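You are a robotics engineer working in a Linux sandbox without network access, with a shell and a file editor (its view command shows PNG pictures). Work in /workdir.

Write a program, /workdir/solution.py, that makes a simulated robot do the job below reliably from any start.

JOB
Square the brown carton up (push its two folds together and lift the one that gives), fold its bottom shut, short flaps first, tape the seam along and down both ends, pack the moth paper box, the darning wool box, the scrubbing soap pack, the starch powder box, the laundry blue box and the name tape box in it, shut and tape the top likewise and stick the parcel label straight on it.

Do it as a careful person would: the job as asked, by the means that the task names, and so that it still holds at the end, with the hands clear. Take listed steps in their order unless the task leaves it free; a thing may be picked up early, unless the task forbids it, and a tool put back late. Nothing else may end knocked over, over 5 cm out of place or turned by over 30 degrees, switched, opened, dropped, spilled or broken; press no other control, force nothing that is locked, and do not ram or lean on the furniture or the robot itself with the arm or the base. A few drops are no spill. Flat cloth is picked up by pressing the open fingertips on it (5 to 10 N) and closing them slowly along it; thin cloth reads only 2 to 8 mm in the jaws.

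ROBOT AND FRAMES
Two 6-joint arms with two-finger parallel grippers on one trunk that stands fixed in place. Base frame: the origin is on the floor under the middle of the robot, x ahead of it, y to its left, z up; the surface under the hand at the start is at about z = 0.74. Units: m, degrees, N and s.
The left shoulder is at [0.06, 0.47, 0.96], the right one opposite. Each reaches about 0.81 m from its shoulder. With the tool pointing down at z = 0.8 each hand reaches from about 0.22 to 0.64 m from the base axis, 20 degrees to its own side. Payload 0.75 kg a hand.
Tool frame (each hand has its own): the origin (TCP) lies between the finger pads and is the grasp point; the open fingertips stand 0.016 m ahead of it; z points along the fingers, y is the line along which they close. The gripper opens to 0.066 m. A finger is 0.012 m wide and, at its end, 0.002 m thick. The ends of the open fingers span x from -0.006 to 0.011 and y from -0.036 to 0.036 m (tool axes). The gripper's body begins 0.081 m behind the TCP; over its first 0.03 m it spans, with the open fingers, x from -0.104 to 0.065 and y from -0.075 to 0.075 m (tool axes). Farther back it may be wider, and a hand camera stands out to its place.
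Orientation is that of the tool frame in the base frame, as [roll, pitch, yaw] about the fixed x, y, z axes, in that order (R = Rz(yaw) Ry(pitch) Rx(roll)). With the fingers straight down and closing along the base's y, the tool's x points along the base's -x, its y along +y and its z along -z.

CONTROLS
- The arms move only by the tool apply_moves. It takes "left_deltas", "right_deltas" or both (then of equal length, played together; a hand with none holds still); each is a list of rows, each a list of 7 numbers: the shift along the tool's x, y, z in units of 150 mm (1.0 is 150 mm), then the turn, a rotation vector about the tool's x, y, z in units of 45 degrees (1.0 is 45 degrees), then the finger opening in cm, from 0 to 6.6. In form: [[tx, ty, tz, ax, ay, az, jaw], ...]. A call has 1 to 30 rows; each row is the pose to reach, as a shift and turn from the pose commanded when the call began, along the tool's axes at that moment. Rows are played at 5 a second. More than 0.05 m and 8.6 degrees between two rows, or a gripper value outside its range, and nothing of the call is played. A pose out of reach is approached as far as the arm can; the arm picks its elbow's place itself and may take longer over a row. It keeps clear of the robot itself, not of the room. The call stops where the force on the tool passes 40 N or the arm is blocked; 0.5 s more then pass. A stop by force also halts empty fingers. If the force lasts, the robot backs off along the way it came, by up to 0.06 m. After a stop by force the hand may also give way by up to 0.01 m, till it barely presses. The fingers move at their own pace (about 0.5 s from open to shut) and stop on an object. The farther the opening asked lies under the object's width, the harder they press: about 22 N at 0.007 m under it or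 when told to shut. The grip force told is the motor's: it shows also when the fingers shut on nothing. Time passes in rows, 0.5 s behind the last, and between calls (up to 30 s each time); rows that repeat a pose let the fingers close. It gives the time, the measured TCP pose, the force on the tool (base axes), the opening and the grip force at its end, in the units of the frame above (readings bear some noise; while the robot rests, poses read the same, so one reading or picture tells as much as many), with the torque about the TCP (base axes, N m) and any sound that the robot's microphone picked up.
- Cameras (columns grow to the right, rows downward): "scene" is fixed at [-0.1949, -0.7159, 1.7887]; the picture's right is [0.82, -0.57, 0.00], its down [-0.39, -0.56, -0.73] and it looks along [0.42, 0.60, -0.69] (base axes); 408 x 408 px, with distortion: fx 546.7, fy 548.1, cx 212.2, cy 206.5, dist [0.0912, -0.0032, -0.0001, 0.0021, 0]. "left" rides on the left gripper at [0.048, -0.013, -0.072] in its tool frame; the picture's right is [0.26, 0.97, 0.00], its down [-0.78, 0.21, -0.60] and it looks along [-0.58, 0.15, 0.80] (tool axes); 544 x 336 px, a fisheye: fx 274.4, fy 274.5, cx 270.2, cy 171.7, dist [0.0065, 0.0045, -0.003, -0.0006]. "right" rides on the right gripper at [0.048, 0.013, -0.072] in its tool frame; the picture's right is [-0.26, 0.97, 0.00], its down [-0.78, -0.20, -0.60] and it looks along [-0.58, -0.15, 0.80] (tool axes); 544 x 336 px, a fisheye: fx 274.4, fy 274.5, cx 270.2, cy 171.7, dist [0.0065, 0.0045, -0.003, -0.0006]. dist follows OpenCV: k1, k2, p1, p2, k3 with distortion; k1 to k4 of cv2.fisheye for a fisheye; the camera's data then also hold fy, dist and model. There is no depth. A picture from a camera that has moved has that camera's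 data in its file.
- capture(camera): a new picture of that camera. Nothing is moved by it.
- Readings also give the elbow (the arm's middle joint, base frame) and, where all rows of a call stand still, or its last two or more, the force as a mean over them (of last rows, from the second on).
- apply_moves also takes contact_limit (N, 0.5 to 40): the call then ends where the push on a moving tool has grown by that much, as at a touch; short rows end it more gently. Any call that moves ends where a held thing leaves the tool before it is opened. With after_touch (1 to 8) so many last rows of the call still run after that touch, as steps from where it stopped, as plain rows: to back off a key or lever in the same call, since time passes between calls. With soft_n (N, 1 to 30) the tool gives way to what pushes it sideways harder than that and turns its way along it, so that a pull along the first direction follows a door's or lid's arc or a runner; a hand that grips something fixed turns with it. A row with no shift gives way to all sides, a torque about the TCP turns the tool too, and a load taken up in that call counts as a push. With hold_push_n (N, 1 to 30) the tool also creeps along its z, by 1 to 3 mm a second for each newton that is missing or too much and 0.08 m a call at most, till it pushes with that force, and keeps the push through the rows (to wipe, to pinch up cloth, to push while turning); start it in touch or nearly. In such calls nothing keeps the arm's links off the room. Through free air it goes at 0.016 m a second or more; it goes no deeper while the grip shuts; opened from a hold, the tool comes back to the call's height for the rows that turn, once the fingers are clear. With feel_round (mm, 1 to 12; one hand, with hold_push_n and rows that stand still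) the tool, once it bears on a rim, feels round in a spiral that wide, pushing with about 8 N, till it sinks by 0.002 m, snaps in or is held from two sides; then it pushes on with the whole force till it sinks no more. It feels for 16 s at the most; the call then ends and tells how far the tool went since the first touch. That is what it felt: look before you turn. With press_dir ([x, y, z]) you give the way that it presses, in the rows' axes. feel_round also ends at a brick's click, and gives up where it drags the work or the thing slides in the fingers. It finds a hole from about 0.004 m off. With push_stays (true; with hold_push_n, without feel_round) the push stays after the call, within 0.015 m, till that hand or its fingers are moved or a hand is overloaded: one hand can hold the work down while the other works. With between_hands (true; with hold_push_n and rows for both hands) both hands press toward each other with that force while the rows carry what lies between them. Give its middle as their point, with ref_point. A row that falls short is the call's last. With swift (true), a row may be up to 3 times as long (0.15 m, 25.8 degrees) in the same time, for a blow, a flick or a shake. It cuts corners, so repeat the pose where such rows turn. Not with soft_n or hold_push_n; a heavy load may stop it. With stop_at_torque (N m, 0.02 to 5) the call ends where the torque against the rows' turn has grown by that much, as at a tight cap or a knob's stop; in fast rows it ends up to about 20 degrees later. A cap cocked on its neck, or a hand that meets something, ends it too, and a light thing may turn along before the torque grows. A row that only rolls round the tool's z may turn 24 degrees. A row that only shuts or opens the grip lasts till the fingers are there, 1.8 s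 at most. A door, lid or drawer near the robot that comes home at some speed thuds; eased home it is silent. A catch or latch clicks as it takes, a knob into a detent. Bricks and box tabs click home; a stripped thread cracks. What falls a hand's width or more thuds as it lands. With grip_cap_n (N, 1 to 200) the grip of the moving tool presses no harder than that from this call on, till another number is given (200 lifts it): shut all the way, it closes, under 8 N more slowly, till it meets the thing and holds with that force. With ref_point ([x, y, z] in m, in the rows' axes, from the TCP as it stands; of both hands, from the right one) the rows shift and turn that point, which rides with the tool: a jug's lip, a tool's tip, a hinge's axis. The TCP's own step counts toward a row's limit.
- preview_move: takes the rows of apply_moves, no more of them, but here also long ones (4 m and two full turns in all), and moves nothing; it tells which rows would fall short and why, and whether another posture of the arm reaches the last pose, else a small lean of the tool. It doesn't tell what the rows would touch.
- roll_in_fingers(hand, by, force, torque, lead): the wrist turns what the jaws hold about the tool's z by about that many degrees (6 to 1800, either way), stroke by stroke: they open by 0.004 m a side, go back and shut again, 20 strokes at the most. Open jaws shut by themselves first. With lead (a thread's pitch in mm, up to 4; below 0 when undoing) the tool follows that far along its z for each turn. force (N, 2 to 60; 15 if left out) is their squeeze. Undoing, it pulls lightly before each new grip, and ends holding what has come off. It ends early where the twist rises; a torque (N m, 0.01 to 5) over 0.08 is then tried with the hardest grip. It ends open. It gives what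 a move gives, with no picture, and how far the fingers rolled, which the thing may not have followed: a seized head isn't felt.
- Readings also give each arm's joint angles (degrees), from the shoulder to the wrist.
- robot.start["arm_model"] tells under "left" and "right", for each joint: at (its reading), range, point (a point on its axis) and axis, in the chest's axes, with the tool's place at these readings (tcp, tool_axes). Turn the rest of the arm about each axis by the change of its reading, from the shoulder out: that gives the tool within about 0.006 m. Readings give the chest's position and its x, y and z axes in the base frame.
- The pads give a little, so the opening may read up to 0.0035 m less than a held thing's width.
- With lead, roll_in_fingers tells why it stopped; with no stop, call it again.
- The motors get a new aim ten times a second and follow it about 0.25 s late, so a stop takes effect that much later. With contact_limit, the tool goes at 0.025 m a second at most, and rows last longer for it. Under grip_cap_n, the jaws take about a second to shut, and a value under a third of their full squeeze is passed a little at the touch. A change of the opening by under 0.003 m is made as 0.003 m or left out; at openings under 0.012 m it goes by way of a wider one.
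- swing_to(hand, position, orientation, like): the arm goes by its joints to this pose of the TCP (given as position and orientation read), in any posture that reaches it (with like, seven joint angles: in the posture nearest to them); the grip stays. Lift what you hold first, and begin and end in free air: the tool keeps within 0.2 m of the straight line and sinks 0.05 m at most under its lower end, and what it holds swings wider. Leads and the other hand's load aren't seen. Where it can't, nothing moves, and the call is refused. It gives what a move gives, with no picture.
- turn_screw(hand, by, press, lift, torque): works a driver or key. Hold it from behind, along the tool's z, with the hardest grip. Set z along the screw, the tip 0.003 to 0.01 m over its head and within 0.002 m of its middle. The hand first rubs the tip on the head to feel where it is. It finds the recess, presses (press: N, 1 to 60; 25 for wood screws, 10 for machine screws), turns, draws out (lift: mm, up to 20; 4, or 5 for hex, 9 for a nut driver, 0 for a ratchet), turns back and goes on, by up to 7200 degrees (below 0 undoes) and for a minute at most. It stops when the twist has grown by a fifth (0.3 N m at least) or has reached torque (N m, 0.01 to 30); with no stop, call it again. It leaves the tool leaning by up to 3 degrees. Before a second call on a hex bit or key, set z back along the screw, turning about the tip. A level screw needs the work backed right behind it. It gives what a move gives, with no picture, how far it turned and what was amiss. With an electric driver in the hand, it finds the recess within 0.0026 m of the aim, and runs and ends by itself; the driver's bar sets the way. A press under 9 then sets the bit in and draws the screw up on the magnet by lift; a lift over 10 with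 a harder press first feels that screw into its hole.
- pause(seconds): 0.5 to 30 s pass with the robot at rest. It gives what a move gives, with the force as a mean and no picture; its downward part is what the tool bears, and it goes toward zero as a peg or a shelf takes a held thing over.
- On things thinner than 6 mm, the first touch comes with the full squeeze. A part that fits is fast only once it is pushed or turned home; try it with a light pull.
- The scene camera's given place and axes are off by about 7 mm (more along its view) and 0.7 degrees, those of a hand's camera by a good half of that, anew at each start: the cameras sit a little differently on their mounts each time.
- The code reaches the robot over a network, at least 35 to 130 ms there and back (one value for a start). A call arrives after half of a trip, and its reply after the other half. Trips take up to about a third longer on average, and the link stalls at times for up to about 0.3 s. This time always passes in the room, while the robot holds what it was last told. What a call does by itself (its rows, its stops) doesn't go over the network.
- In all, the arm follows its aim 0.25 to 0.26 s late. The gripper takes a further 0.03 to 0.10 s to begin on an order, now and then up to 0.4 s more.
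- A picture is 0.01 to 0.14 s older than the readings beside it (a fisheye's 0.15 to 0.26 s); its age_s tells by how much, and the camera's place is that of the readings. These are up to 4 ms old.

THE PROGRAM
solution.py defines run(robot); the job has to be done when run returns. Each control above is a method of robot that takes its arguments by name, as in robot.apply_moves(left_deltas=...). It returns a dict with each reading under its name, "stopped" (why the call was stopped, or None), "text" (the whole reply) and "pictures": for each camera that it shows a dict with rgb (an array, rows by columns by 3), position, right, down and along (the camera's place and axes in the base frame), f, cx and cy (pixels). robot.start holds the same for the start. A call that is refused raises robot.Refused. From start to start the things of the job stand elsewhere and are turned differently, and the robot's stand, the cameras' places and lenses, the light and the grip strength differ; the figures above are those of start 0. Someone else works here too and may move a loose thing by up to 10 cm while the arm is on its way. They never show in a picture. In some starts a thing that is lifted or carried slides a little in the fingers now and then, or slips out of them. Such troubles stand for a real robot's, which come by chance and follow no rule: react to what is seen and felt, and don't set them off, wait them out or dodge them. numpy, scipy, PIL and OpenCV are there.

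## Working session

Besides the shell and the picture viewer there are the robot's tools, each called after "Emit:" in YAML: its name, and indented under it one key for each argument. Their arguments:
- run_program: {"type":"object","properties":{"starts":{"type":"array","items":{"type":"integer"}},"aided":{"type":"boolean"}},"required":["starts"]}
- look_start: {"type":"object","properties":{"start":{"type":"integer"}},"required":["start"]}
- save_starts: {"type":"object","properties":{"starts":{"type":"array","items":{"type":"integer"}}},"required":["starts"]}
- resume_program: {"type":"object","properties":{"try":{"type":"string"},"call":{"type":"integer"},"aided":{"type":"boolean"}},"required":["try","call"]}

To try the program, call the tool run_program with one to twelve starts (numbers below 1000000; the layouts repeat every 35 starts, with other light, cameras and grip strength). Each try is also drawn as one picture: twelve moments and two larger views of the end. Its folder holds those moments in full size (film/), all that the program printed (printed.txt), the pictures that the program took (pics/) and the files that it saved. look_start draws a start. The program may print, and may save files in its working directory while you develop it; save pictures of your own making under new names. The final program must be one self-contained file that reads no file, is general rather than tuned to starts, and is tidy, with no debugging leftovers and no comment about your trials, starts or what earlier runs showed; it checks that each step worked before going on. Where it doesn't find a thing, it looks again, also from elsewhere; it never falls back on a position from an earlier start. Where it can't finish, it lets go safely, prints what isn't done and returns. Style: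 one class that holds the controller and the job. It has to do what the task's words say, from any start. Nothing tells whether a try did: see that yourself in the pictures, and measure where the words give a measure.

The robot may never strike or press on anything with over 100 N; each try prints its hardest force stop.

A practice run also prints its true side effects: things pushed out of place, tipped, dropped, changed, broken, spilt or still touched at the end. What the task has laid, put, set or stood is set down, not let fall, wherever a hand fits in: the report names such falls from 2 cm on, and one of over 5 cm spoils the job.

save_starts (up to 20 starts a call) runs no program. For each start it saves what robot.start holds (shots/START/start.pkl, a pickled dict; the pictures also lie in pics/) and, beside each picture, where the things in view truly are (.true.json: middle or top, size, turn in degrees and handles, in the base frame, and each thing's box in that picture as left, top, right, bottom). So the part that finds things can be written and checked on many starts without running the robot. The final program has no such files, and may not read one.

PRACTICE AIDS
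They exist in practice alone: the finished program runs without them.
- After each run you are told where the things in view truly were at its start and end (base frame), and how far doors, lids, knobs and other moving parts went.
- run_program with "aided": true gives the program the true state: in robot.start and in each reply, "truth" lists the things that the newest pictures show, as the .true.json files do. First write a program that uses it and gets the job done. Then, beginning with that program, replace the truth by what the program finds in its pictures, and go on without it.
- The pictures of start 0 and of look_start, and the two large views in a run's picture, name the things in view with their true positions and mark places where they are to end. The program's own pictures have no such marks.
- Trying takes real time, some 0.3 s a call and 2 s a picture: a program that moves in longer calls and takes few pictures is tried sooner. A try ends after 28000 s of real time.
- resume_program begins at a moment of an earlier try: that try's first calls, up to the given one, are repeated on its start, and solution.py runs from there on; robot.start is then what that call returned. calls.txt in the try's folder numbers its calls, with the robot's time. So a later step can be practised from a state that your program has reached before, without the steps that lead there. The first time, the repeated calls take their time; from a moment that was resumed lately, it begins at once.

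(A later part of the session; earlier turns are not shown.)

```bash
cd /workdir; cat src/60_job.py
```

```text
    # ------------------------------------------------------------ taking and putting down

    def obstacles(self, *ignored):
        return [block for name, block in self.blocks.items() if name not in ignored]

    def insist(self, step, *arguments, tries=5):
        """Do a step, and after a mishap do it again."""
        for left in reversed(range(tries)):
            try:
                return step(*arguments)
            except Failed as trouble:
                if not left:
                    raise
                print(f"Trying again: {trouble}.")
                self.let_go()

    def let_go(self):
        """Stop pressing, lift the hands and put back what they hold."""
        for hand, arm in self.arm.items():
            self.rest(hand)
            if arm.p[2] < TABLE + 0.25:
                self.shift(hand, 0.08 * UP - 0.03 * arm.R[:, 2] * (1, 1, 0), step=0.015)
        for hand, arm in self.arm.items():
            if arm.put_back and self.width(hand) > 0.012:
                arm.put_back()
            arm.held, arm.load, arm.put_back = NOTHING, None, None

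    def confirm(self, name, hand):
        """Measure a thing from where the hand is; it has to be about where it was planned for."""
        before = self.blocks[name]
        if not self.accept(name, recognise([self.capture(hand)], name, before)):
            self.seek(name)
        block = self.blocks[name]
        if np.linalg.norm(block.centre - before.centre) > 0.025 or abs(wrap(block.yaw - before.yaw)) > 12 or block.size != before.size:
            raise Failed(f"the {name} has moved")
        return block

    def take(self, name, hand, grip, width, force):
        self.withdraw(OTHER[hand])
        self.travel(**{hand: [point._replace(jaw=6.6) for point in way_in(grip, self.blocks[name].pose)]})
        _, above, there = way_in(grip, self.confirm(name, hand).pose)
        self.go(hand, above)
        self.settle(hand)
        if self.go(hand, there, step=0.005, contact_limit=12):
            raise Failed(f"the fingers met something beside the {name}")
        self.settle(hand)
        self.grip(hand, 0, 8, grip_cap_n=force)
        if abs(self.width(hand) - width) > 0.006:
            self.grip(hand, grip.jaw)
            raise Failed(f"the {name} was not gripped")

    def check_hold(self, hand, name):
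        if self.width(hand) < 0.012:
            raise Failed(f"the {name} slipped out")

    def release(self, hand, jaw):
        self.grip(hand, jaw)
        arm = self.arm[hand]
        arm.held, arm.load, arm.put_back = NOTHING, None, None

    def lower(self, hand, point):
        """Set down what a hand holds, at this waypoint or where it meets something before it."""
        self.settle(hand)
        self.go(hand, point._replace(jaw=None), step=0.005, contact_limit=7)

    def take_item(self, name, hand, grip):
        self.take(name, hand, grip, self.blocks[name].size[1], 10)
        block, arm = self.blocks[name], self.arm[hand]
        height = block.top - TABLE
        arm.held = (cuboid((*block.size, height), UP * height / 2) - grip.p) @ grip.R
        arm.put_back = lambda: self.put_item(name, hand, grip, block)
        self.shift(hand, 0.1 * UP, step=0.02)
        self.check_hold(hand, name)

    def put_item(self, name, hand, grip, block):
        high, _, there = path = way_in(grip._replace(jaw=0), block.pose)
        self.travel(**{hand: path})
        self.go(hand, [path[1], raised(there, 0.012)])
        self.check_hold(hand, name)
        self.lower(hand, raised(there, -0.002))
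        self.release(hand, grip.jaw)
        self.go(hand, [raised(there, 0.035, grip.jaw), raised(high, 0, grip.jaw)])
        self.blocks[name] = block

    def take_gun(self):
        self.take(GUN, "right", GUN_GRIP, 0.021, 200)
        block, arm = self.blocks[GUN], self.arm["right"]
        arm.load = 3.5, 0.085 * GUN_IN_TOOL[:, 0]
        arm.held = vec((0.2, 0, 0), (0.2, -0.04, 0), (0.1, 0.07, 0), (0.1, -0.045, 0), (-0.1, 0, 0)) @ GUN_IN_TOOL.T
        arm.put_back = lambda: self.put_gun(block)
        if not self.shift("right", 0.05 * UP, step=0.006):
            self.shift("right", 0.16 * UP, step=0.012)
        self.check_hold("right", GUN)

    def put_gun(self, block):
        path = gun_way_down(block.pose)
        self.travel(right=path)
        self.go("right", path[1])
        self.check_hold("right", GUN)
        self.settle("right")
        self.go("right", path[2:], step=0.01)
        self.release("right", GUN_GRIP.jaw)
        self.shift("right", 0.12 * UP)
        self.blocks[GUN] = block

    # ------------------------------------------------------------ making room

    def in_the_way(self, block):
        """Whether a block stands where the carton or the hands at it will pass, or before an item that is hard to reach."""
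        carton, bench = self.carton, self.bench
        places = [Block(bench, bench[2], (0.36, 0.34), TABLE), Block(bench, bench[2], (0.54, 0.12), TABLE)]
        if carton.attitude == LYING and carton.wall < 45:
            middle, yaw = vec(*carton.pose[:2], 0), self.squaring_yaw()
            if yaw != carton.pose[2]:
                places += [Block(middle, between, (0.5, 0.29), TABLE) for between in np.linspace(carton.pose[2], yaw, 4)]
            squared = vec(*(middle - 0.02 * rz(yaw)[:, 0])[:2], yaw)
            places.append(Block(middle - 0.025 * rz(yaw)[:, 1], yaw, (0.43 + 2.6 * (block.top - TABLE), 0.09), TABLE))
            places += [Block(pose, pose[2], (0.29, 0.3), TABLE) for pose in np.linspace(squared, bench, 5)]
        for far in (self.blocks[name] for name in self.stranded if self.blocks[name].size != block.size):
            inward = unit((SHOULDER["left"] - far.centre) * (1, 1, 0))
            places.append(Block(far.centre + 0.09 * inward, heading(inward), (0.18, 0.12), TABLE))
        return any(block.gap(place) < 0 for place in places)

    def vacant(self, block, ignored, margin):
        """Whether a block would stand on the free table, away from all things and from where the carton needs room."""
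        points = block.footprint()
        cells = np.rint((points[:, :2] - MAP[0, 0, :2]) / 0.005).astype(int)
        return ((cells >= 0).all() and (cells < MAP.shape[:2]).all() and self.free[tuple(cells.T)].mean() > 0.9
                and all(other.distances(points).min() > margin for other in self.obstacles("table", ignored))
                and not self.in_the_way(block))

    def packing_choice(self, name, block):
        """The merit, hand and grip with which an item is best taken to be packed."""
        blocks = self.obstacles(name, "carton") + [Block(self.bench, self.bench[2], (0.27, 0.29), TABLE + 0.19)]
        slot = SLOTS[list(ITEMS).index(name)]
        grips = [(hand, packing_grip(hand, block, slot, flip)) for hand in HANDS for flip in (0, 180)]
        return max(((merit(hand, way_in(grip, block.pose), blocks), hand, grip) for hand, grip in grips),
                   key=lambda option: option[0])

    def plan_move(self, name):
        """A hand, a grip and a place for an item from which it is easy to pack; None if there are none."""
        block, blocks = self.blocks[name], self.obstacles(name)
        grips = [(merit(hand, way_in(grip, block.pose), blocks) - abs(lean) / 200 + 5 * offset, hand, grip)
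                 for hand in HANDS for lean in range(-45, 61, 15) for offset in (0, -0.02) for flip in (0, 180)
                 for grip in [item_grip(block, lean, offset, flip)]]
        grips = [option[1:] for option in sorted(grips, key=lambda option: -option[0])[:4] if option[0] > 0]
        places = [vec(x, y, TABLE) for x in np.arange(0.3, 0.67, 0.03) for y in np.arange(-0.66, 0.7, 0.03)]
        places.sort(key=lambda place: np.linalg.norm(place - vec(0.45, np.copysign(0.42, place[1]), TABLE)) + (place[1] < 0))
        for margin, (hand, grip), place in itertools.product((0.05, 0.03), grips, places):
            for turned in (0, -30, 30, -60, 60, 90, -90) if np.linalg.norm(place - SHOULDER[hand]) < 0.7 else ():
                there = block._replace(centre=place, yaw=heading(place - SHOULDER[hand]) + turned - heading(-grip.R[:, 0]))
                if (self.vacant(there, name, margin) and merit(hand, way_in(grip, there.pose), blocks) > 0.7
                        and self.packing_choice(name, there)[0] > 0.8):
                    return hand, grip, there
        return None

    def plan_rake(self, name):
        """A hand, a side, a lean and a length for pulling an item toward the hand's shoulder; None if there are none."""
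        block, blocks = self.blocks[name], self.obstacles(name)
        for lean, hand in itertools.product((15, 22, 29, 36, 43, 50), HANDS):
            away = (block.centre - SHOULDER[hand]) * (1, 1, 0)
            outward = unit(away) @ rz(block.yaw)[:, 1]
            side, pull = np.sign(outward), np.clip((np.linalg.norm(away) - 0.565) / max(abs(outward), 0.5), 0.03, 0.13)
            swept = block._replace(centre=block.centre - side * pull / 2 * rz(block.yaw)[:, 1], size=np.add(block.size, (0, pull)))
            if (merit(hand, rake_way(block, side, lean, pull), blocks) > 0.2
                    and all(swept.gap(other) > 0 for other in self.obstacles(name, "table", *ITEMS))):
                return hand, side, lean, pull
        return None

    def rake(self, name, hand, side, lean, pull):
        self.look(hand, self.blocks[name].centre, 0.3)
        block = self.confirm(name, hand)
        path = rake_way(block, side, lean, pull)
        self.travel(**{hand: path})
        self.go(hand, path[1])
        self.settle(hand)
        if not self.go(hand, path[2], step=0.005, contact_limit=10):
            self.go(hand, path[3], step=0.006, contact_limit=18)
        self.shift(hand, path[4].p - path[3].p)
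        self.blocks[name] = block._replace(centre=block.centre - side * pull * rz(block.yaw)[:, 1])
        self.seek(name)

    def ready(self, name):
        block = self.blocks[name]
        return not self.in_the_way(block) and self.packing_choice(name, block)[0] > 0.4

    def improve(self, name):
        """Move an item to a better place, or pull it nearer; tells whether there was a way to."""
        plan = self.plan_move(name)
        if plan:
            self.take_item(name, *plan[:2])
            self.put_item(name, *plan)
            return True
        plan = self.plan_rake(name)
        if plan:
            self.rake(name, *plan)
        return bool(plan)

    def park_gun(self):
        """Move the gun to the nearest place that is out of the way."""
        gun, blocks = self.blocks[GUN], self.obstacles(GUN)
        options = [gun._replace(centre=vec(x, y, TABLE), yaw=yaw) for x in np.arange(0.3, 0.7, 0.03)
                   for y in np.arange(-0.75, -0.2, 0.03) for yaw in range(-105, 76, 15)]
        options.sort(key=lambda there: np.linalg.norm(there.centre - gun.centre) + abs(there.yaw - gun.yaw) / 600)
        for margin, there in itertools.product((0.03, 0.015), options):
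            if self.vacant(there, GUN, margin) and merit("right", gun_way_down(there.pose), blocks) > 0.5:
                self.take_gun()
                self.put_gun(there)
                return
        raise Failed("there is no room for the tape gun")

    def make_room(self):
        """Move aside what is in the carton's way, and bring near what could not be packed from where it is."""
        if self.in_the_way(self.blocks[GUN]):
            self.park_gun()
        for _ in range(18):
            names = sorted((name for name in ITEMS if name in self.blocks and not self.ready(name)),
                           key=lambda name: np.linalg.norm(self.blocks[name].centre - SHOULDER["left"]))
            self.stranded &= set(names)
            if not any(map(self.improve, names)):
                far = {name for name in names if self.packing_choice(name, self.blocks[name])[0] < 0}
                if far <= self.stranded:
                    return
                self.stranded |= far
```

```bash
cd /workdir; cat src/62_square.py src/64_seal.py
```

```text
    # ------------------------------------------------------------ squaring and turning the carton

    def at_carton(self, path, hand="left"):
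        x, y, yaw = self.carton.pose
        return placed(path, x, y, yaw + 180 * HANDS.index(hand))

    def both(self, path):
        return [self.at_carton(path, hand) for hand in HANDS]

    def squaring_yaw(self):
        """The direction in which the flat carton has to lie for both hands to reach its folds."""
        yaw = self.carton.pose[2]
        return yaw if -110 < yaw < -68 else np.clip(yaw, -98, -80)

    def twist_flat(self):
        """Turn the flat carton where it lies, by pushing its folds at opposite corners."""
        (x, y, start), goal = self.carton.pose, self.squaring_yaw()
        heights = np.full(2, TABLE)

        def stage(yaw, gap, up):
            reach = rz(yaw) @ vec(-(LONG + SHORT) / 2 - gap, np.copysign(0.1, start - goal), 0)
            return fold_aims(yaw, vec(x, y, heights[0] + up) + reach, vec(x, y, heights[1] + up) - reach, (-10, -10))

        self.travel(*pair([stage(start, 0.015, 0.1), stage(start, 0.015, 0), stage(goal, 0, 0)]))
        self.move(*stage(start, 0.015, 0.02))
        self.settle(*HANDS)
        for index, hand in enumerate(HANDS):
            self.touch(hand, -0.035 * UP)
            heights[index] = self.point(hand, TIP_EDGE)[2]
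        self.move(*stage(start, 0.015, 0.003))
        self.settle(*HANDS)
        self.move(*pair(stage(yaw, 0, 0.003) for yaw in np.linspace(start, goal, 6)), step=0.006)
        self.move(*pair([stage(goal, 0.012, 0.01), stage(goal, 0.012, 0.1)]))
        self.expect(pose=vec(x, y, goal))

    def left_fold(self):
        x, y, yaw = self.carton.pose
        return vec(x, y, TABLE) - (LONG + SHORT * cosd(self.carton.wall)) / 2 * rz(yaw)[:, 0]

    def plant(self):
        """Set the left fingertips on the table below them; gives their place."""
        self.settle(*HANDS)
        self.touch("left", -0.035 * UP)
        place = self.point("left", TIP_EDGE)
        self.go("left", Aim(push=-3 * UP))
        return place

    def span(self):
        return np.linalg.norm(self.point("left", TIP_EDGE) - self.point("right", TIP_EDGE))

    def prise(self, height):
        """Push the folds of the flat carton together and lift the right one, so that it stays a little open."""
        start, yaw = self.carton.wall, self.carton.pose[2]
        along, far, _ = rz(yaw).T
        fold, fingers = self.left_fold() - 0.03 * far, partial(fold_aims, yaw)

        def rise(angle):
            return SHORT * (along * cosd(angle) + UP * sind(angle))

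        left, right = fold - 0.008 * along, fold + (LONG + 0.01) * along + rise(start - 2)
        self.travel(*pair(fingers(left + up * UP, right + up * UP) for up in (0.1, 0.02)))
        self.move(*fingers(left + 0.02 * UP, right + 0.025 * UP))
        left = self.plant()
        if start < 6:
            self.touch("right", -0.05 * UP)
            right[2] = self.point("right", TIP_EDGE)[2] + height
            self.shift("right", 0.008 * UP)
        self.go("right", [fingers(left, right - k * along)[1] for k in (0, 0.005)], step=0.004)
        self.settle("right")
        self.go("right", fingers(left, right - 0.022 * along, push=3 * along)[1], step=0.004)
        right[:2] = self.point("right", TIP_EDGE)[:2]
        self.move(Aim(push=13 * along - 3 * UP), fingers(left, right, push=(22 if start < 12 else 5) * along)[1])
        span, slide = self.span(), ZERO

        def stage(angle, force, leans=(0, 0), share=0.0, up=0.006):
            tip, offset = right - 0.005 * along + rise(max(angle, start)) - rise(start), share * slide
            return fingers(left + up * UP + offset, tip + offset, leans, force * unit(tip - left))

        def swing(*stages):
            self.move(*pair(stage(*values) for values in stages), step=0.008, swivel=3)

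        for leans in ((0, 0), (-10, -10), (8, -10), (8, 8), (-10, 8), (0, 0)) if start < 12 else ():
            swing((start + 12, 22, leans, 0, 0.005))
            if span - self.span() > 0.002:
                break
        swing((24, 12), (35, 7, (0, 0), 0, 0.008))
        if start > 12 or span - self.span() > 0.008:
            slide = vec(*self.bench[:2], TABLE) - LONG / 2 * along - self.left_fold()
            slide += max(0, 0.08 - slide @ along) * along
            swing((55, 4, (8, -8), 0.5, 0.012), (72, 3, (18, -12), 1, 0.012), (88, 3, (25, -12), 1, 0.012))
            self.call("pause", seconds=2)
            swing((70, 2, (18, -12), 1, 0.012), (50, 2, (8, -8), 1, 0.01), (32, 1, (0, -4), 1, 0.008))
            self.expect(pose=self.carton.pose + (*(slide - 0.01 * along)[:2], 0), wall=max(start, 22))
        swing((self.carton.wall - 8, 0, (0, 0), 1))
        self.move(*([Aim(self.arm[hand].p + SIDE[hand] * 0.015 * along + up * UP) for up in (0.005, 0.12)] for hand in HANDS))

    def overbend(self, seconds):
        """Raise the right fold till the carton leans to the left, and hold it there so that the creases set."""
        start, yaw = self.carton.wall, self.carton.pose[2]
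        along, fold = rz(yaw)[:, 0], self.left_fold()

        def fork(angles, force=1.0):
            return placed([fork_aim(angle, force) for angle in angles], *fold[:2], yaw)

        stop = fold_aims(yaw, fold - 0.01 * along, ZERO, (27, 0))[0]
        first = fork([start], 0)[0]
        beside = first._replace(p=first.p + 0.045 * along + 0.003 * UP)
        self.travel([raised(stop, 0.1), stop], [raised(beside, 0.08), beside, *fork([93, 137])])
        self.move(raised(stop, 0.02), beside)
        fold = self.plant()
        if self.go("right", fork(np.linspace(start, 93, 8)), step=0.008):
            raise Failed("the carton does not give")
        self.go("left", [Aim(self.arm["left"].p - back * along + up * UP, push=ZERO) for back, up in ((0.03, 0.02), (0.12, 0.16))])
        if self.now["right_wrist_force"][2] < 3:
            raise Failed("the carton slid away")
        self.go("right", fork(np.linspace(93, 137, 8)), step=0.01)
        self.call("pause", seconds=seconds)
        self.go("right", fork(range(130, 89, -8), 0.2), step=0.012)
        self.shift("right", 0.03 * along + 0.06 * UP, 5.0, ZERO)
        self.expect(pose=vec(*(fold + (LONG / 2 + CARD) * along)[:2], yaw), wall=90)

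    def square(self):
        heights, seconds = itertools.cycle((0.002, 0.004, 0.0, 0.006, 0.001, 0.003)), 6
        for _ in range(9):
            self.see_carton(walls=(2, 20, 45, 70, 90))
            if self.carton.wall > 84:
                return
            if self.carton.wall > 12 and self.left_fold()[1] < self.bench[1] + LONG / 2 + 0.04:
                self.overbend(seconds)
                seconds = min(30, 2 * seconds)
                continue
            self.make_room()
            if self.carton.wall < 6 and self.squaring_yaw() != self.carton.pose[2]:
                self.twist_flat()
            else:
                self.prise(next(heights))
        raise Failed("the carton does not stay square")

    def handle(self, attitude, roll, hold):
        """Squeeze the carton between the hands, turn it to an attitude and set it down at the work place."""
        carton = self.carton
        start, first = carton.pose.copy(), carton.attitude
        start[2] = self.bench[2] + wrap(start[2] - self.bench[2], 180)

        def stage(share, up=0.0, gap=0.0, force=0.0):
            now = first + share * (attitude - first)
            height = up - carton_plates(now, 90, carton.flaps)[..., 2].min()
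            return [placed(squeeze_aim(hand, now, roll, hold, height, gap, force), *(start + share * (self.bench - start)))
                    for hand in HANDS]

        lift = 0.015 if attitude != first else 0.005
        carrying = [stage(share, lift, 0, 13) for share in np.linspace(0, 1, 10)]
        self.travel(*pair([stage(0, 0.08, 0.04), stage(0, 0, 0.02), *carrying]))
        self.move(*stage(0, 0, 0.02))
        self.settle(*HANDS)
        self.move(*pair([stage(0), stage(0, force=13)]), step=0.008)
        self.move(*pair(carrying), step=0.015)
        self.move(*stage(1, force=13), step=0.005)
        self.move(*pair([stage(1), stage(1, 0, 0.03)]), step=0.01)
        self.move(*stage(1, 0.1, 0.05))
        self.expect(pose=self.bench.copy(), attitude=attitude, wall=90)

    def centre_carton(self):
        """See the carton, and bring it back to the work place if it has strayed; gives the views."""
        for _ in range(3):
            views = self.see_carton()
            off = self.carton.pose - self.bench
            if np.linalg.norm(off[:2]) < 0.025 and abs(wrap(off[2], 180)) < 9:
                return views
            inverted = self.carton.attitude == INVERTED
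            self.handle(self.carton.attitude, 90 if inverted else -90, ZERO if inverted else 0.028 * Y)
        raise Failed("the carton does not stay at the work place")

    def invert(self):
        self.handle(INVERTED, 90, 0.05 * UP)

    def set_upright(self):
        if self.carton.attitude == INVERTED:
            self.centre_carton()
            self.handle(LYING, 90, 0.05 * UP)
        self.see_carton()
        self.handle(UPRIGHT, -90, vec(0, 0.03, 0.05))

    def spin(self):
        """Turn the carton end for end where it stands, in two quarter turns between two fingertips."""
        height = self.rim() - 0.03
        for distance, lever, start in ((SHORT / 2 + 0.0055, 0.09, wrap(self.carton.pose[2] + 90, 180)), (LONG / 2 + 0.0055, 0.06, 0)):
            def stage(azimuth, gap=0.0, up=0.0):
                return placed(couple_aims(azimuth, distance + gap + 0.008 * cosd(azimuth), lever, height + up), *self.carton.pose[:2], 0)

            path = [stage(start, 0.02, 0.06), stage(start, 0.02), *map(stage, np.linspace(start, 92, 10)),
                    stage(92, 0.02), stage(92, 0.03, 0.06)]
            self.travel(*pair(path))
            self.move(*path[1])
            self.settle(*HANDS)
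            self.move(*pair(path[2:-2]), step=0.012)
            self.move(*pair(path[-2:]))
            self.expect(pose=vec(*self.carton.pose[:2], 0 if lever > 0.07 else self.bench[2]))

    # ------------------------------------------------------------ flaps and tape

    def rim(self):
        """The height above the table of the long flaps' creases at the end that is up."""
        return HEIGHT + (FLAP if self.carton.attitude == INVERTED else CARD / 2)

    def upper_flaps(self):
        return self.carton.flaps[int(self.carton.attitude == UPRIGHT)]

    def fold(self, way_there, way_back, seconds):
        """Both hands bend a flap each, hold it so that the crease sets, and let it spring back."""
        self.travel(*self.both(way_there))
        self.move(*self.both(way_there[1]))
        self.settle(*HANDS)
        self.move(*self.both(way_there[2:]), step=0.012)
        self.call("pause", seconds=seconds)
        self.move(*self.both(way_back), step=0.015)

    def flare(self):
        """Bend the long flaps outward, so that the hand fits in between them."""
        self.centre_carton()

        def at(angle, force=0.0, gap=0.0):
            return long_flap_aim(self.rim(), -angle, -1, force, gap)

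        self.fold([raised(at(0, gap=0.015), 0.06), at(0, gap=0.015), *(at(angle, 6 * (angle > 0)) for angle in range(0, 61, 10))],
                  [*map(at, range(50, 9, -10)), raised(at(10), 0.06)], 1)
        self.upper_flaps()[LONG_FLAPS] = -25
        self.expect()

    def fold_short_flaps(self, farthest, seconds):
        def at(angle, radius=0.06, force=0.0):
            return short_flap_aim(self.rim() - CARD, angle, radius, force)

        start = self.upper_flaps()[SHORT_FLAPS].min()
        self.fold([raised(at(start - 25, 0.07), 0.06), at(start - 25, 0.07),
                   *(at(angle, force=4.5 * (angle > start)) for angle in np.linspace(start, farthest, 11))],
                  [*map(at, np.linspace(farthest - 15, 70, 5)), at(20, 0.13)], seconds)
        self.upper_flaps()[SHORT_FLAPS] = 85
        self.expect()

    def fold_long_flaps(self):
        def at(angle, force=0.0, gap=0.0):
            return long_flap_aim(self.rim(), angle, 1, force, gap)

        start = self.upper_flaps()[LONG_FLAPS].min()
        self.fold([raised(at(start, gap=0.018), 0.06), at(start, gap=0.018),
                   *(at(angle, 6 * (angle > start)) for angle in np.linspace(start, 90, 11))],
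                  [*map(at, range(80, 29, -10)), raised(at(30), 0.06)], 15)
        self.upper_flaps()[LONG_FLAPS] = 52
        self.expect()

    def pin(self):
        """Press both long flaps shut with the left hand's open fingers, near the left end."""
        def at(up, force=0.0):
            return aim(vec(-0.07, 0, self.rim() + CARD / 2 + up), leaning(45), TIP, 6.6, -force * UP)

        self.travel(left=self.at_carton([at(0.085), at(0)]))
        self.settle("left")
        self.go("left", self.at_carton([at(0), at(0, 22)]), step=0.008)
        self.upper_flaps()[LONG_FLAPS] = 90
        self.expect()

    def lay_tape(self):
        """Roll tape up the right end and along the seam to past its middle, and cut it by lifting the gun."""
        def at(x, z, slope=105, push=ZERO):
            return self.at_carton(roller_aim(x, self.rim() + CARD / 2 + z, slope, push))

        over = [at(0.122, 0.012, push=-4 * X), at(0.122, 0.03), at(0.095, 0.03), at(0.095, 0.01, push=-5 * UP),
                at(0.05, 0.008, 110, -5 * UP), at(-0.02, 0.008, 115, -5 * UP)]
        self.travel(right=[at(0.17, 0.06), at(0.15, -0.048), *over])
        for x in (0.126, 0.12, 0.132):
            self.check_hold("right", GUN)
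            self.go("right", at(0.15, -0.048))
            self.settle("right")
            self.heard = []
            self.go("right", [at(0.14, -0.048), at(x, -0.048, push=-6 * X)], step=0.006)
            self.go("right", at(x, -0.006, push=-6 * X), step=0.005)
            if "rip" in " ".join(self.heard):
                break
            self.go("right", at(0.15, -0.006))
        self.go("right", over, step=0.006)
        self.go("right", at(-0.02, 0.17, 115), step=0.012)
        self.go("right", at(0.2, 0.17, 110))

    def taped(self):
        """Whether tape shows on the right end and along the right half of the seam."""
        top, pose = self.rim() + CARD / 2, self.carton.pose
        wall = [(LONG / 2 + CARD, 0, top - down) for down in np.linspace(0.01, 0.035, 6)]
        seam = [(x, 0, top) for x in np.linspace(-0.005, 0.11, 16)]
        view = self.look("right", set_down([vec(0.08, 0, top)], *pose)[0], 0.3, (45, 55), (0, 20, 40))
        for line in (wall, seam):
            points = set_down([np.add(line, y * Y) for y in (-0.009, 0.009, -0.055, 0.055)], *pose)
            saturation, seen = shows(view, "saturation", points)
            if not seen[2:].any() or np.mean(seen[:2] & (saturation[:2] > np.median(saturation[2:][seen[2:]]) + 0.1)) < 0.85:
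                return False
        return True

    def tape_half(self):
        self.centre_carton()
        self.take_gun()
        place = self.blocks[GUN]
        self.pin()
        self.lay_tape()
        self.shift("left", 0.1 * UP, push=ZERO)
        self.put_gun(place)
        self.see_carton()
        if not self.taped():
            raise Failed("the tape is not all there")

    def tape(self):
        """Tape the seam with two strips that overlap in its middle, each from one end of the carton."""
        self.insist(self.tape_half)
        self.spin()
        self.insist(self.tape_half)
        self.upper_flaps()[:] = 90

    def fold_flaps(self):
        """Fold the flaps that are up, the short ones first."""
        self.centre_carton()
        self.fold_short_flaps(*((148, 4) if self.carton.attitude == INVERTED else (130, 25)))
        self.centre_carton()
        self.fold_long_flaps()
```

```bash
cd /workdir; cat src/66_pack.py src/90_run.py dev/tail.py dev/exp.py dev/mk.sh dev/logs.sh dev/dry.py
```

```text
    # ------------------------------------------------------------ packing

    def contains(self, views, name):
        """Whether an item's colour shows inside the open carton."""
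        inside = set_down([resting(cuboid((LONG - 0.02, SHORT - 0.02, 0.04)))], *self.carton.pose)
        opening = set_down([cuboid((LONG, SHORT, 0.001), HEIGHT * UP)], *self.carton.pose)
        return sum((patches(view, ITEMS[name][0]).cells & (beyond(view, inside, view.rays) < 0)
                    & (beyond(view, opening, view.rays) < 0)).sum() for view in views) > 20

    def put_in(self, name):
        if not self.ready(name):
            self.make_room()
        easy, hand, grip = self.packing_choice(name, self.blocks[name])
        if easy < 0:
            raise Failed(f"the {name} is out of reach")
        self.take_item(name, hand, grip)
        block, slot, side = self.blocks[name], SLOTS[list(ITEMS).index(name)], -SIDE[hand]
        height = block.top - TABLE
        floor = 2 * CARD + max([list(ITEMS.values())[under][1][2] for under in slot[2]], default=0)
        along, row, flip = side * slot[0], side * slot[1], rz(heading(-grip.R[:, 0]))

        def at(x, y, z, tilt):
            turned = rx(tilt * row) @ flip
            return self.at_carton(Aim(vec(x, y * row, z) + turned @ (grip.p - UP * height / 2), turned @ grip.R), hand)

        z = floor + block.size[1] / 2 * sind(20) + height / 2 * cosd(20)
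        path = [at(0.4 * along - 0.07, 0, 0.24, 0), at(0.4 * along - 0.02, 0.01, 0.225, 5), at(0.4 * along, 0.025, 0.16, 15),
                at(along, 0.04, z + 0.04, 20), at(along, 0.04, z + 0.012, 20), at(along, 0.04, z, 20)]
        self.travel(**{hand: path})
        self.check_hold(hand, name)
        self.go(hand, path[1:5], step=0.015)
        self.lower(hand, path[5])
        self.release(hand, 100 * block.size[1] + 0.9)
        self.go(hand, path[3::-1], step=0.015)

    def pack(self):
        """Put the items in, one after the other, and see each lie inside."""
        views = self.centre_carton()
        for name in ITEMS:
            tries = 0
            while name in self.blocks and not self.contains(views, name):
                if tries == 2:
                    raise Failed(f"the {name} is not in the carton")
                self.put_in(name)
                views, tries = self.centre_carton(), tries + 1
            self.blocks.pop(name, None)
            self.stranded.discard(name)

    # ------------------------------------------------------------ the label

    def label_place(self):
        """Where the label belongs: along the seam on the near flap, its gripped end to the right."""
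        x, y, yaw = self.carton.pose
        return vec(*(rz(yaw) @ vec(0.04, -0.042, 0))[:2] + (x, y), yaw + 180)

    def plan_label(self):
        """The plainest pinch that both takes the label off the feeder and lays it on the carton."""
        below = self.blocks["carton"]._replace(top=TABLE + SHUT_HEIGHT - 0.012)
        pinches = itertools.product((0, 15, -15, 30, -30, 45, -45), (20, 30, 40, 50), (1, -1))
        pinches = sorted(pinches, key=lambda pinch: abs(pinch[0]) / 1.5 + pinch[1])
        for least, (skew, pitch, roll) in itertools.product((0.5, 0), pinches):
            if (merit("right", placed(label_way_off(skew, pitch, roll), *self.blocks[LABEL].pose), self.obstacles(LABEL, "feeder")) > least
                    and merit("right", placed(label_way_down(skew, roll), *self.label_place()), [below, *self.obstacles("carton")]) > least):
                return skew, pitch, roll
        raise Failed("the label is out of reach")

    def take_label(self):
        self.withdraw("left")
        self.seek(LABEL)
        skew, pitch, roll = self.plan_label()
        before, pinch, *away = path = placed(label_way_off(skew, pitch, roll), *self.blocks[LABEL].pose)
        self.travel(right=[raised(before, 0.06), *path])
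        self.go("right", before)
        self.settle("right")
        self.go("right", pinch, step=0.006)
        self.settle("right")
        self.grip("right", 0, 6, grip_cap_n=200)
        self.arm["right"].held = vec(*itertools.product((-0.04, 0.04), (-0.03 * roll,), (0.12,)))
        self.go("right", away[0]._replace(jaw=0), step=0.005)
        self.go("right", away[1]._replace(jaw=0), step=0.01)
        return label_way_down(skew, roll)

    def see_label(self, held):
        """How far the label, held above its place or lying on it, is off that place: x and y in its axes, and its turn."""
        x, y, yaw = self.label_place()
        view = self.look("left", vec(x, y, TABLE + SHUT_HEIGHT + 0.06 * held), 0.28, (20, 35))
        grip = vec(0.057 - 0.102 * cosd(36), 0, SHUT_HEIGHT + 0.102 * sind(36) + 0.04) if held else vec(-0.045, 0, SHUT_HEIGHT)

        def shape(off):
            sheet = cuboid((*LABEL_SIZE, 0.0005), 0.045 * X) @ ry(off[3]).T + grip
            return set_down([sheet @ rz(off[2]).T + (*off[:2], 0)], x, y, yaw)

        score, off = fit([view], "white", shape, [vec(0, 0, turned, 36 * held) for turned in (0, -20, 20)],
                         vec(0.015, 0.015, 12, 8 if held else 0.5))
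        if score < 0.65:
            raise Failed("the label is not " + ("in the fingers" if held else "on the carton"))
        return off[:3]

    def rub(self, strokes):
        """Press the label on with the left fingertips; each stroke is (from, to, across) in the label's axes."""
        def at(x, y, up=0.0, force=0.0):
            return placed(aim(vec(x, y, SHUT_HEIGHT + 0.002 + up), rz(180) @ leaning(30), TIP, 0, -force * UP), *self.label_place())

        for start, end, y in strokes:
            self.go("left", at(start, y, 0.015))
            self.settle("left")
            self.go("left", [at(start, y), at(start, y, -0.003, 7), at(end, y, -0.003, 7)], step=0.008)

    def stick_label(self):
        self.see_carton()
        path, (x, y, yaw) = self.take_label(), self.label_place()
        self.travel(right=placed(path, x, y, yaw))
        self.settle("right")
        off = self.see_label(held=True)
        path = placed(path, *(vec(x, y, 0) - rz(yaw - off[2]) @ vec(*off[:2], 0))[:2], yaw - off[2])
        self.go("right", path[0])
        self.settle("right")
        self.go("right", path[1:], step=0.006)
        self.travel(left=[placed(aim(vec(0.05, 0, SHUT_HEIGHT + 0.05), rz(180) @ leaning(30), TIP, 0), x, y, yaw)])
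        self.rub([(0.04, -0.01, 0)])
        self.release("right", 0.8)
        back = -unit(path[-1].R[:, 2] * (1, 1, 0))
        self.shift("right", 0.03 * back, step=0.005)
        self.shift("right", 0.08 * back + 0.06 * UP)
        self.shift("left", 0.03 * UP, push=ZERO)
        for across in (0.022, -0.022):
            self.rub([(0.048, -0.05, across)])
            self.shift("left", 0.03 * UP, push=ZERO)
        self.shift("left", 0.06 * UP)
        self.withdraw("right")
        if abs(self.see_label(held=False)[2]) > 5:
            print("The label is not straight.")

    # ------------------------------------------------------------ the job

    def return_gun(self):
        """Put the gun back where it was found; the parcel makes way if it has to."""
        home = self.gun_home
        if home.gap(self.blocks["carton"]) < 0.04:
            self.bench = self.bench + (0, 0.08, 0)
            self.centre_carton()
        for _ in range(3):
            self.seek(GUN)
            gun = self.blocks[GUN]
            if np.linalg.norm(gun.centre - home.centre) < 0.025 and abs(wrap(gun.yaw - home.yaw)) < 12:
                return
            self.take_gun()
            self.put_gun(home)
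        raise Failed("the tape gun is not back in its place")

    def run(self):
        steps = [("find the things", self.survey), ("make room", self.make_room), ("square the carton", self.square),
                 ("turn it bottom up", self.invert), ("fold the bottom", self.fold_flaps), ("tape the bottom", self.tape),
                 ("turn it upright", self.set_upright), ("spread its flaps", self.flare), ("pack it", self.pack),
                 ("fold the top", self.fold_flaps), ("tape the top", self.tape), ("stick the label on", self.stick_label),
                 ("put the tape gun back", self.return_gun)]
        try:
            while steps:
                self.insist(steps[0][1])
                steps.pop(0)
        except (Failed, self.robot.Refused) as trouble:
            print(f"Stopped: {trouble}. Not done: {', '.join(name for name, _ in steps)}.")
        self.finish()

    def finish(self):
        """Let go of everything and take the hands away."""
        for step in (self.let_go, lambda: self.withdraw("left"), lambda: self.withdraw("right")):
            try:
                step()
            except (Failed, self.robot.Refused) as trouble:
                print(f"While clearing the hands: {trouble}.")


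def run(robot):
    Packer(robot).run()


# ======================================================================= practice only
import pickle, json, os, builtins, traceback
A=np.array
def print(*a,**k):
    if os.path.exists('.link'):
        with open('log.txt','a') as f: builtins.print(*a,file=f)
    else: builtins.print(*a,**k)
def f3(v,n=3): return '['+' '.join(f'{x:.{n}f}' for x in v)+']'
def conv(x,out):
    if out and isinstance(x,(Block,Aim)): return ('@'+type(x).__name__,*x)
    if not out and type(x) is tuple and x and isinstance(x[0],str) and x[0][0]=='@': return globals()[x[0][1:]](*x[1:])
    if type(x) is dict: return {k:conv(v,out) for k,v in x.items()}
    if type(x) is list: return [conv(v,out) for v in x]
    if type(x) is SimpleNamespace: return SimpleNamespace(**conv(vars(x),out))
    return x
class Dev(Packer):
    def __init__(s,robot,state=None):
        s.n=0; s.T={}; s.last=[]; s.loud=True; Packer.__init__(s,robot); s.note(robot.start)
        if state:
            st=conv(pickle.load(open('/workdir/runs/'+state+'.state','rb')),False); s.loud=True
            for h in HANDS: vars(s.arm[h]).update(vars(st['arm'][h]))
            vars(s.carton).update(vars(st.pop('carton'))); st.pop('arm'); s.__dict__.update(st)
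            if 'B' in st: s.blocks={k:Block(*b) for k,b in st['B'].items()}
    def note(s,r):
        for t in r.get('truth') or []: s.T[t['name']]=t
    def call(s,name,**kw):
        r=Packer.call(s,name,**kw); s.n+=1; s.note(r); s.reply=r
        if name=='apply_moves':
            x=[l for l in r['text'].split('\n') if not l.startswith(('time','left_','right_','chest','left joints allow','right joints allow','stops so far'))]
            if x and 'as much as was asked' not in x[0]: print('  >>',s.n,' | '.join(x)[:150])
        return r
    def play(s,tracks,**kw):
        for h,t in tracks.items():
            if not t: return None
            Q=A([s.arm[h].q]+[x[0] for x in t]); w=[]
            if min(margin(q) for q in Q)<1.5: w.append('LIMIT '+f3(min(Q,key=margin),0))
            if np.abs(np.diff(Q,axis=0)).max()>25: w.append('JUMP')
            if max(stretch(h,*forward(h,q)) for q in Q)>REACH-1e-4: w.append('REACH')
            if w: print('  !!',s.n,h,*w)
        q0={h:nearest(h,s.arm[h].q,*s.pose(h)) for h in tracks}; st=Packer.play(s,tracks,**kw)
        with open('data.pkl','ab') as f:
            for h in tracks: a=s.arm[h]; pickle.dump(dict(n=s.n,h=h,st=st,rows=len(tracks[h]),q=a.q,way=a.way,trim=a.trim,push=a.push,q0=q0[h],qm=nearest(h,a.q,*s.pose(h)),qc=nearest(h,a.q,*a.command),F=s.now[h+'_wrist_force']),f)
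        if s.film and s.n>=s.film: s.snap('f')
        return st
    film=0
    def save(s,name):
        pickle.dump(conv({k:v for k,v in s.__dict__.items() if k not in('robot','now','reply')},True),open(name+'.state','wb')); print('CHECKPOINT',name,'call',s.n)
    def show(s,tag='',hands=HANDS):
        for h in ([hands] if isinstance(hands,str) else hands):
            p,R=s.pose(h); a=s.arm[h]
            print(f"{s.n} {tag} {h[0].upper()} p{f3(p)} e{f3((p-a.p)*1000,0)} r{f3(rotvec(R@a.R.T),0)} F{f3(s.now[h+'_wrist_force'],0)} w{s.width(h)*1000:.1f} q{f3(a.q[3:],0)}")
    def capture(s,h):
        v=Packer.capture(s,h); s.last=s.reply.get('truth') or []; cv2.imwrite(f'v{s.n:04d}{h[0]}.png',s.reply['pictures'][h]['rgb'][:,:,::-1])
        pickle.dump(dict(hand=h,q=v.q,pic={k:x for k,x in s.reply['pictures'][h].items() if k!='rgb'},fault=s.arm[h].fault,truth=s.last,way=s.arm[h].way,load=s.arm[h].load,w=s.width(h),tag=getattr(s,'tag','')),open(f'v{s.n:04d}{h[0]}.pkl','wb')); v.n=s.n
        return v
    def pic(s,cam,name=None):
        r=s.call('capture',camera=cam); p=r['pictures'][cam]
        if name: s.keep(p,name,r.get('truth'))
        s.last=r.get('truth') or []
        return p
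    def keep(s,p,name,truth=None):
        cv2.imwrite(f'{name}.png',p['rgb'][:,:,::-1]); json.dump({k:(v.tolist() if hasattr(v,'tolist') else v) for k,v in p.items() if k!='rgb'}|{'truth':truth,'read':{k:v for k,v in s.now.items() if k.startswith(('left_','right_'))}},open(name+'.json','w'))
    def tell(s,tag=''):
        o=[]
        for t in s.last:
            n=t['name']
            if n=='brown carton': o.append(f"C{f3(t['centre'])} yaw{t['yaw']} tilt{t['tilt']}")
            elif n.startswith('brown carton') and 'now' in t and (abs(t['now'])>3 or 'wall' in n): o.append(''.join(w[:2] for w in n.split()[2:4])+f"={t['now']:.0f}")
            elif n=='brown carton inside': o.append('in'+f3(t['top'])+f" y{t['yaw']:.0f}")
            elif n=='red tape gun' and t['centre'][2]>0.772: o.append(f"G{f3(t['centre'])} yaw{t['yaw']} tilt{t['tilt']} h{t.get('handles')}")
        print('   T',tag,' '.join(sorted(o)))
    def wall(s):
        a=[180-t['now'] if 'back' in t['name'] else t['now'] for t in s.last if t['name'].endswith('wall') and 'now' in t]
        return a[0] if a else -1
    def snap(s,name,cams=('scene',)):
        seen={}
        for c in cams: s.pic(c,f'{s.n:03d}_{name}_{c[0]}'); seen.update({t['name']:t for t in s.last})
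        s.last=list(seen.values()); s.tell(name)
    def accept(s,name,block):
        ok=Packer.accept(s,name,block); t=s.T.get('red '+name if name==GUN else name)
        if block is None: print('  see',s.n,name[:8],'NONE')
        elif t: print('  see',s.n,name[:8],'ok' if ok else 'REJ',f3(block.centre[:2]),'%.0f'%block.yaw,'err',f3((block.centre[:2]-t['centre'][:2])*1000,0),'%.0f'%wrap(block.yaw-t['yaw'],90),'' if name not in ITEMS or block.size[1]>.04 else 'ON SIDE')
        else: print('  see',s.n,name[:8],'ok' if ok else 'REJ',f3(block.centre[:2]),'%.0f'%block.yaw)
        return ok
    def see_carton(s,*a,**k):
        V=Packer.see_carton(s,*a,**k); c=s.carton
        print('  carton',s.n,f3(c.pose[:2]),'%.0f'%c.pose[2],'wall %.0f'%c.wall,f3(s.upper_flaps(),0),'views',len(V)); s.tell()
        return V
    def steps(s,text):
        for st in text.split(','):
            st=st.strip(); s.insist(getattr(s,st)) if "(" not in st else (eval("s."+st.replace(";",",")), s.save(f"c{s.n}"))
    def insist(s,step,*a,**k):
        print(f"--- {step.__name__} call {s.n} t={s.now['time']:.0f}"); r=Packer.insist(s,step,*a,**dict(k,tries=s.TRIES))
        if not any(x.put_back for x in s.arm.values()): s.save(f"c{s.n}")
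        return r
    TRIES=2
    def travel(s,*a,**k):
        if s.n>s.LIMIT: raise KeyboardInterrupt
        return Packer.travel(s,*a,**k)
    LIMIT=1500
    def put_in(s,name):
        print('  put_in',name,s.n); Packer.put_in(s,name); s.save(f"c{s.n}")
    def contains(s,views,name):
        r=Packer.contains(s,views,name); t=s.T.get(name)
        if r or name in getattr(s,'tried',()): print('  contains',name[:8],r,t and (f3(t['centre']),t['yaw'],t.get('tilt')))
        s.tried=getattr(s,'tried',())+(name,); return r
    def taped(s):
        r=Packer.taped(s); print('  taped',s.n,r); return r
    def see_label(s,held):
        r=Packer.see_label(s,held); print('  label',s.n,held,f3(r)); return r

def run(robot):
    try: trial(robot)
    except BaseException as e: print('CRASH','\n'.join(l for l in traceback.format_exc().split('\n') if '~~' not in l and '^^' not in l)[-900:])
def roller(d,tag):
    d.pic('scene'); g=d.T['red tape gun']; c=d.T['brown carton inside']; s=rz(wrap(c['yaw']+90,180)-90)[:,0]; C=A(g['centre'])-A(c['top']); v=A(g['centre'])-A(g['handles'][0])
    al=np.degrees(np.arctan2(-v[2],v@s))+10.6; x=C@s+.142*cosd(al)-.051*sind(al); z=g['centre'][2]-.142*sind(al)-.051*cosd(al)-TABLE-d.rim()-CARD/2
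    a=d.arm['right']; p,R=d.pose('right'); e=p+R@GUN_ROLLER-a.p-a.R@GUN_ROLLER
    print(d.n,tag,'true x %.0f z %.0f n %.0f slope %.0f'%(x*1e3,z*1e3,1e3*(C+1.5*v)@np.cross(UP,s),al),'err s %.0f z %.0f'%(e@s*1e3,e[2]*1e3),'F s %.0f z %.0f'%(A(d.now['right_wrist_force'])@s,d.now['right_wrist_force'][2]),'w %.1f'%(d.width('right')*1e3),d.heard,f3(c['top'][:2])); d.heard=[]
#!/bin/bash
# src/*.py + practice subclass + helper experiments + stdin -> solution.py
cd /workdir; cat src/*.py dev/tail.py dev/exp.py - > solution.py; python3 -c "import solution"
#!/bin/bash
# logs of the newest run number (all starts); N = lines, R = run glob
cd /workdir; n=${R:-$(ls runs | sort | tail -1 | cut -d_ -f1)}; for R in runs/${n}*; do echo "== $R"; grep -v CHECKP $R/log.txt | sed 's/; the commanded pose.*//' | uniq | cut -c1-${W:-150} | tail -${N:-60}; grep -A12 Traceback $R/printed.txt | tail -8; done
"""kinematic dry run on the true layouts"""
exec(open('/workdir/dev/off.py').read())
import inspect,time
EDGE=[.23,.26,.26,.25,.23,.27,.24,.23,.26,.26,.27,.2,.27,.23,.22,.26,.27,.32,.27,.2,.23,.23,.27,.28,.3,.26,.28,.25,.25,.31,.27,.25,.28,.29,.25]
MID=[.18,-.05,.07,.09,-.09,.01,.04,-.05,.07,-.07,-.04,.05,.09,-.07,-.07,0,0,-.07,.03,.09,-.07,-.02,.02,0,.15,0,.05,0,-.03,.02,.04,.13,.12,.03,-.1]
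class Dry(Packer):
    def __init__(s,n):
        class Rb: start=start(n)
        Packer.__init__(s,Rb); T=things(n); s.w={}; s.rows=0; s.ev=[]; s.wd=0.066
        if 'brown carton' in T: t=T['brown carton']; c=A(t['centre'])+0.085*rz(t['yaw'])[:,0]
        else: t=T['brown carton inside']; c=A(t['top'])+0.085*rz(t['yaw'])[:,0]+0.045*rz(t['yaw'])[:,1]
        s.expect(pose=vec(*c[:2],t['yaw'])); S=rz(t['yaw'])[:,0]
        s.blocks['table']=s.blocks['table']._replace(top=TABLE); s.bench=vec(0.385,0.015,-88)
        for k,(col,size) in ITEMS.items(): s.blocks[k]=Block(vec(*T[k]['centre'][:2],TABLE),T[k]['yaw'],size[:2],TABLE+size[2])
        l=T[LABEL]; s.accept(LABEL,Block(vec(*l['centre'][:2],TABLE),wrap(l['yaw']+90,180),LABEL_SIZE,TABLE+.075))
        g=T.get('red tape gun') or GUNS.get(n) or dict(centre=[min(.58,c[0]+.1+.2*S[0]),min(-.21,c[1]-.3)],yaw=0); s.blocks[GUN]=Block(vec(*g['centre'][:2],TABLE),g['yaw'],GUN_SIZE[:2],TABLE+.058)
        bx=max(0.7,*(T[k]['centre'][0]+.06 for k in ITEMS if abs(T[k]['centre'][1]-c[1])<.25),0); s.blocks['board']=Block(vec(bx+.15,c[1]),0,(.3,.42),BOARD_TOP)
        s.free=(MAP[...,0]>EDGE[n])&(np.abs(MAP[...,1]-MID[n])<.71); s.bench[0]=max(.385,EDGE[n]+.07)
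        s.live=True; s.gun_home=s.blocks[GUN]
    live=False
    now=property(lambda s: dict(s._now,right_wrist_force=[0,0,9]),lambda s,v: setattr(s,'_now',v))
    def joints(s,h): return s.arm[h].q if s.live else Packer.joints(s,h)
    def width(s,h): return s.wd
    def where(s): return '/'.join([f.function for f in inspect.stack()[2:12] if f.function not in('move','go','shift','play','<module>','run','where','warn','touch','grip','<lambda>','note')][:2][::-1])
    def warn(s,kind,val):
        k=s.where()+':'+kind; s.w[k]=min(s.w.get(k,9e9),val)
    def call(s,name,**kw): return dict(stopped=None,text='')
    def move(s,left=None,right=None,**kw):
        for h,p in zip(HANDS,(left,right)):
            for a in ([] if p is None else [p] if isinstance(p,Aim) else p):
                if a.p is not None and a.R is not None and stretch(h,a.p,a.R)>0.597: s.warn(h[0]+'reach',-round(stretch(h,a.p,a.R)*1000))
        return Packer.move(s,left,right,**kw)
    def play(s,tracks,**kw):
        f=s.where()
        for rows in zip(*tracks.values()):
            s.rows+=1
            for h,(q,jaw,push) in zip(tracks,rows):
                a=s.arm[h]
                if np.abs(q-a.q).max()>25: s.warn(h[0]+'jump',-round(np.abs(q-a.q).max()))
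                if margin(q)<2: s.warn(h[0]+'lim%d'%(1+np.argmin(np.minimum(q-JOINT_MIN,JOINT_MAX-q))),round(margin(q)))
                a.q,a.jaw,a.push=q,jaw,push; a.p,a.R=forward(h,q)
            for h in tracks:
                for k,v in zip(['other','self',*s.blocks],s.room(h,s.arm[h].q)):
                    if k=='other': v+=0.025
                    if v<0 and not(k=='table' and 'gun' in f and 'travel' not in f) and not(k=='carton' and 'travel' not in f) and not(k==s.target and 'travel' not in f) and not(k=='table' and v>-.012) and not (k==s.target and len(s.arm[h].held)): s.warn(h[0]+'-'+k[:6],round(v*1000))
    target=None
    def settle(s,*h,**k): pass
    def touch(s,h,by,limit=5): s.shift(h,by*0.5); return True
    def span(s): return 0.4 if s.arm['right'].p[2]>0.775 else 0.42
    def capture(s,h): return None
    def see_carton(s,hands=HANDS,walls=()):
        for h in hands: s.look(h,vec(*s.carton.pose[:2],(TABLE+s.blocks['carton'].top)/2),0.4,(25,40))
    def take(s,name,hand,grip,width,force):
        s.target=name; s.wd=width; Packer.take(s,name,hand,grip,width,force); s.ev.append(name[:3]+hand[0].upper())
    def rake(s,name,*a): s.target=name; s.ev.append('RAKE-%s-%s%d-%d'%(name[:3],a[0][0],a[2],a[3]*1000)); Packer.rake(s,name,*a)
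    def twist_flat(s): s.ev.append('TWIST'); Packer.twist_flat(s)
    def make_room(s):
        Packer.make_room(s); s.ev+=['NOTREADY-'+n[:3] for n in ITEMS if n in s.blocks and not s.ready(n)]
    def taped(s): s.look("right", set_down([vec(0.08, 0, s.rim())], *s.carton.pose)[0], 0.3, (45, 55), (0, 20, 40)); return True
    done=()
    def contains(s,v,name): return name in s.done
    def put_in(s,name): Packer.put_in(s,name); s.done+=(name,)
    def see_label(s,held): s.look("left", vec(*s.label_place()[:2], TABLE + SHUT_HEIGHT + 0.06 * held), 0.28, (20, 35)); return ZERO
    def plan_label(s): r=Packer.plan_label(s); s.ev.append('L%d/%d/%d'%r); s.target=LABEL; return r
def recognise(views,name,expected=None): return expected
GUNS={int(k):v for k,v in json.load(open('/workdir/dev/guns.json')).items()}|{8:dict(centre=[.44,-.24],yaw=2),5:dict(centre=[.593,-.318],yaw=-2),19:dict(centre=[.438,-.21],yaw=15),34:dict(centre=[.474,-.397],yaw=4),12:dict(centre=[.57,-.205],yaw=-5)}
if __name__=='__main__':
    steps=sys.argv[1].split(',')
    for n in map(int,sys.argv[2:]) if len(sys.argv)>2 else range(35):
        d=Dry(n); t=time.time(); d.travel(ASIDE,ASIDE); d.w={}
        try:
            for st in steps: eval("d."+st.replace(";",",")+("" if "(" in st else "()"))
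        except Failed as e: d.ev.append('FAILED '+str(e))
        print(n,'%.0fs'%(time.time()-t),*d.ev,*[f'{k}={v}' for k,v in d.w.items()])
```

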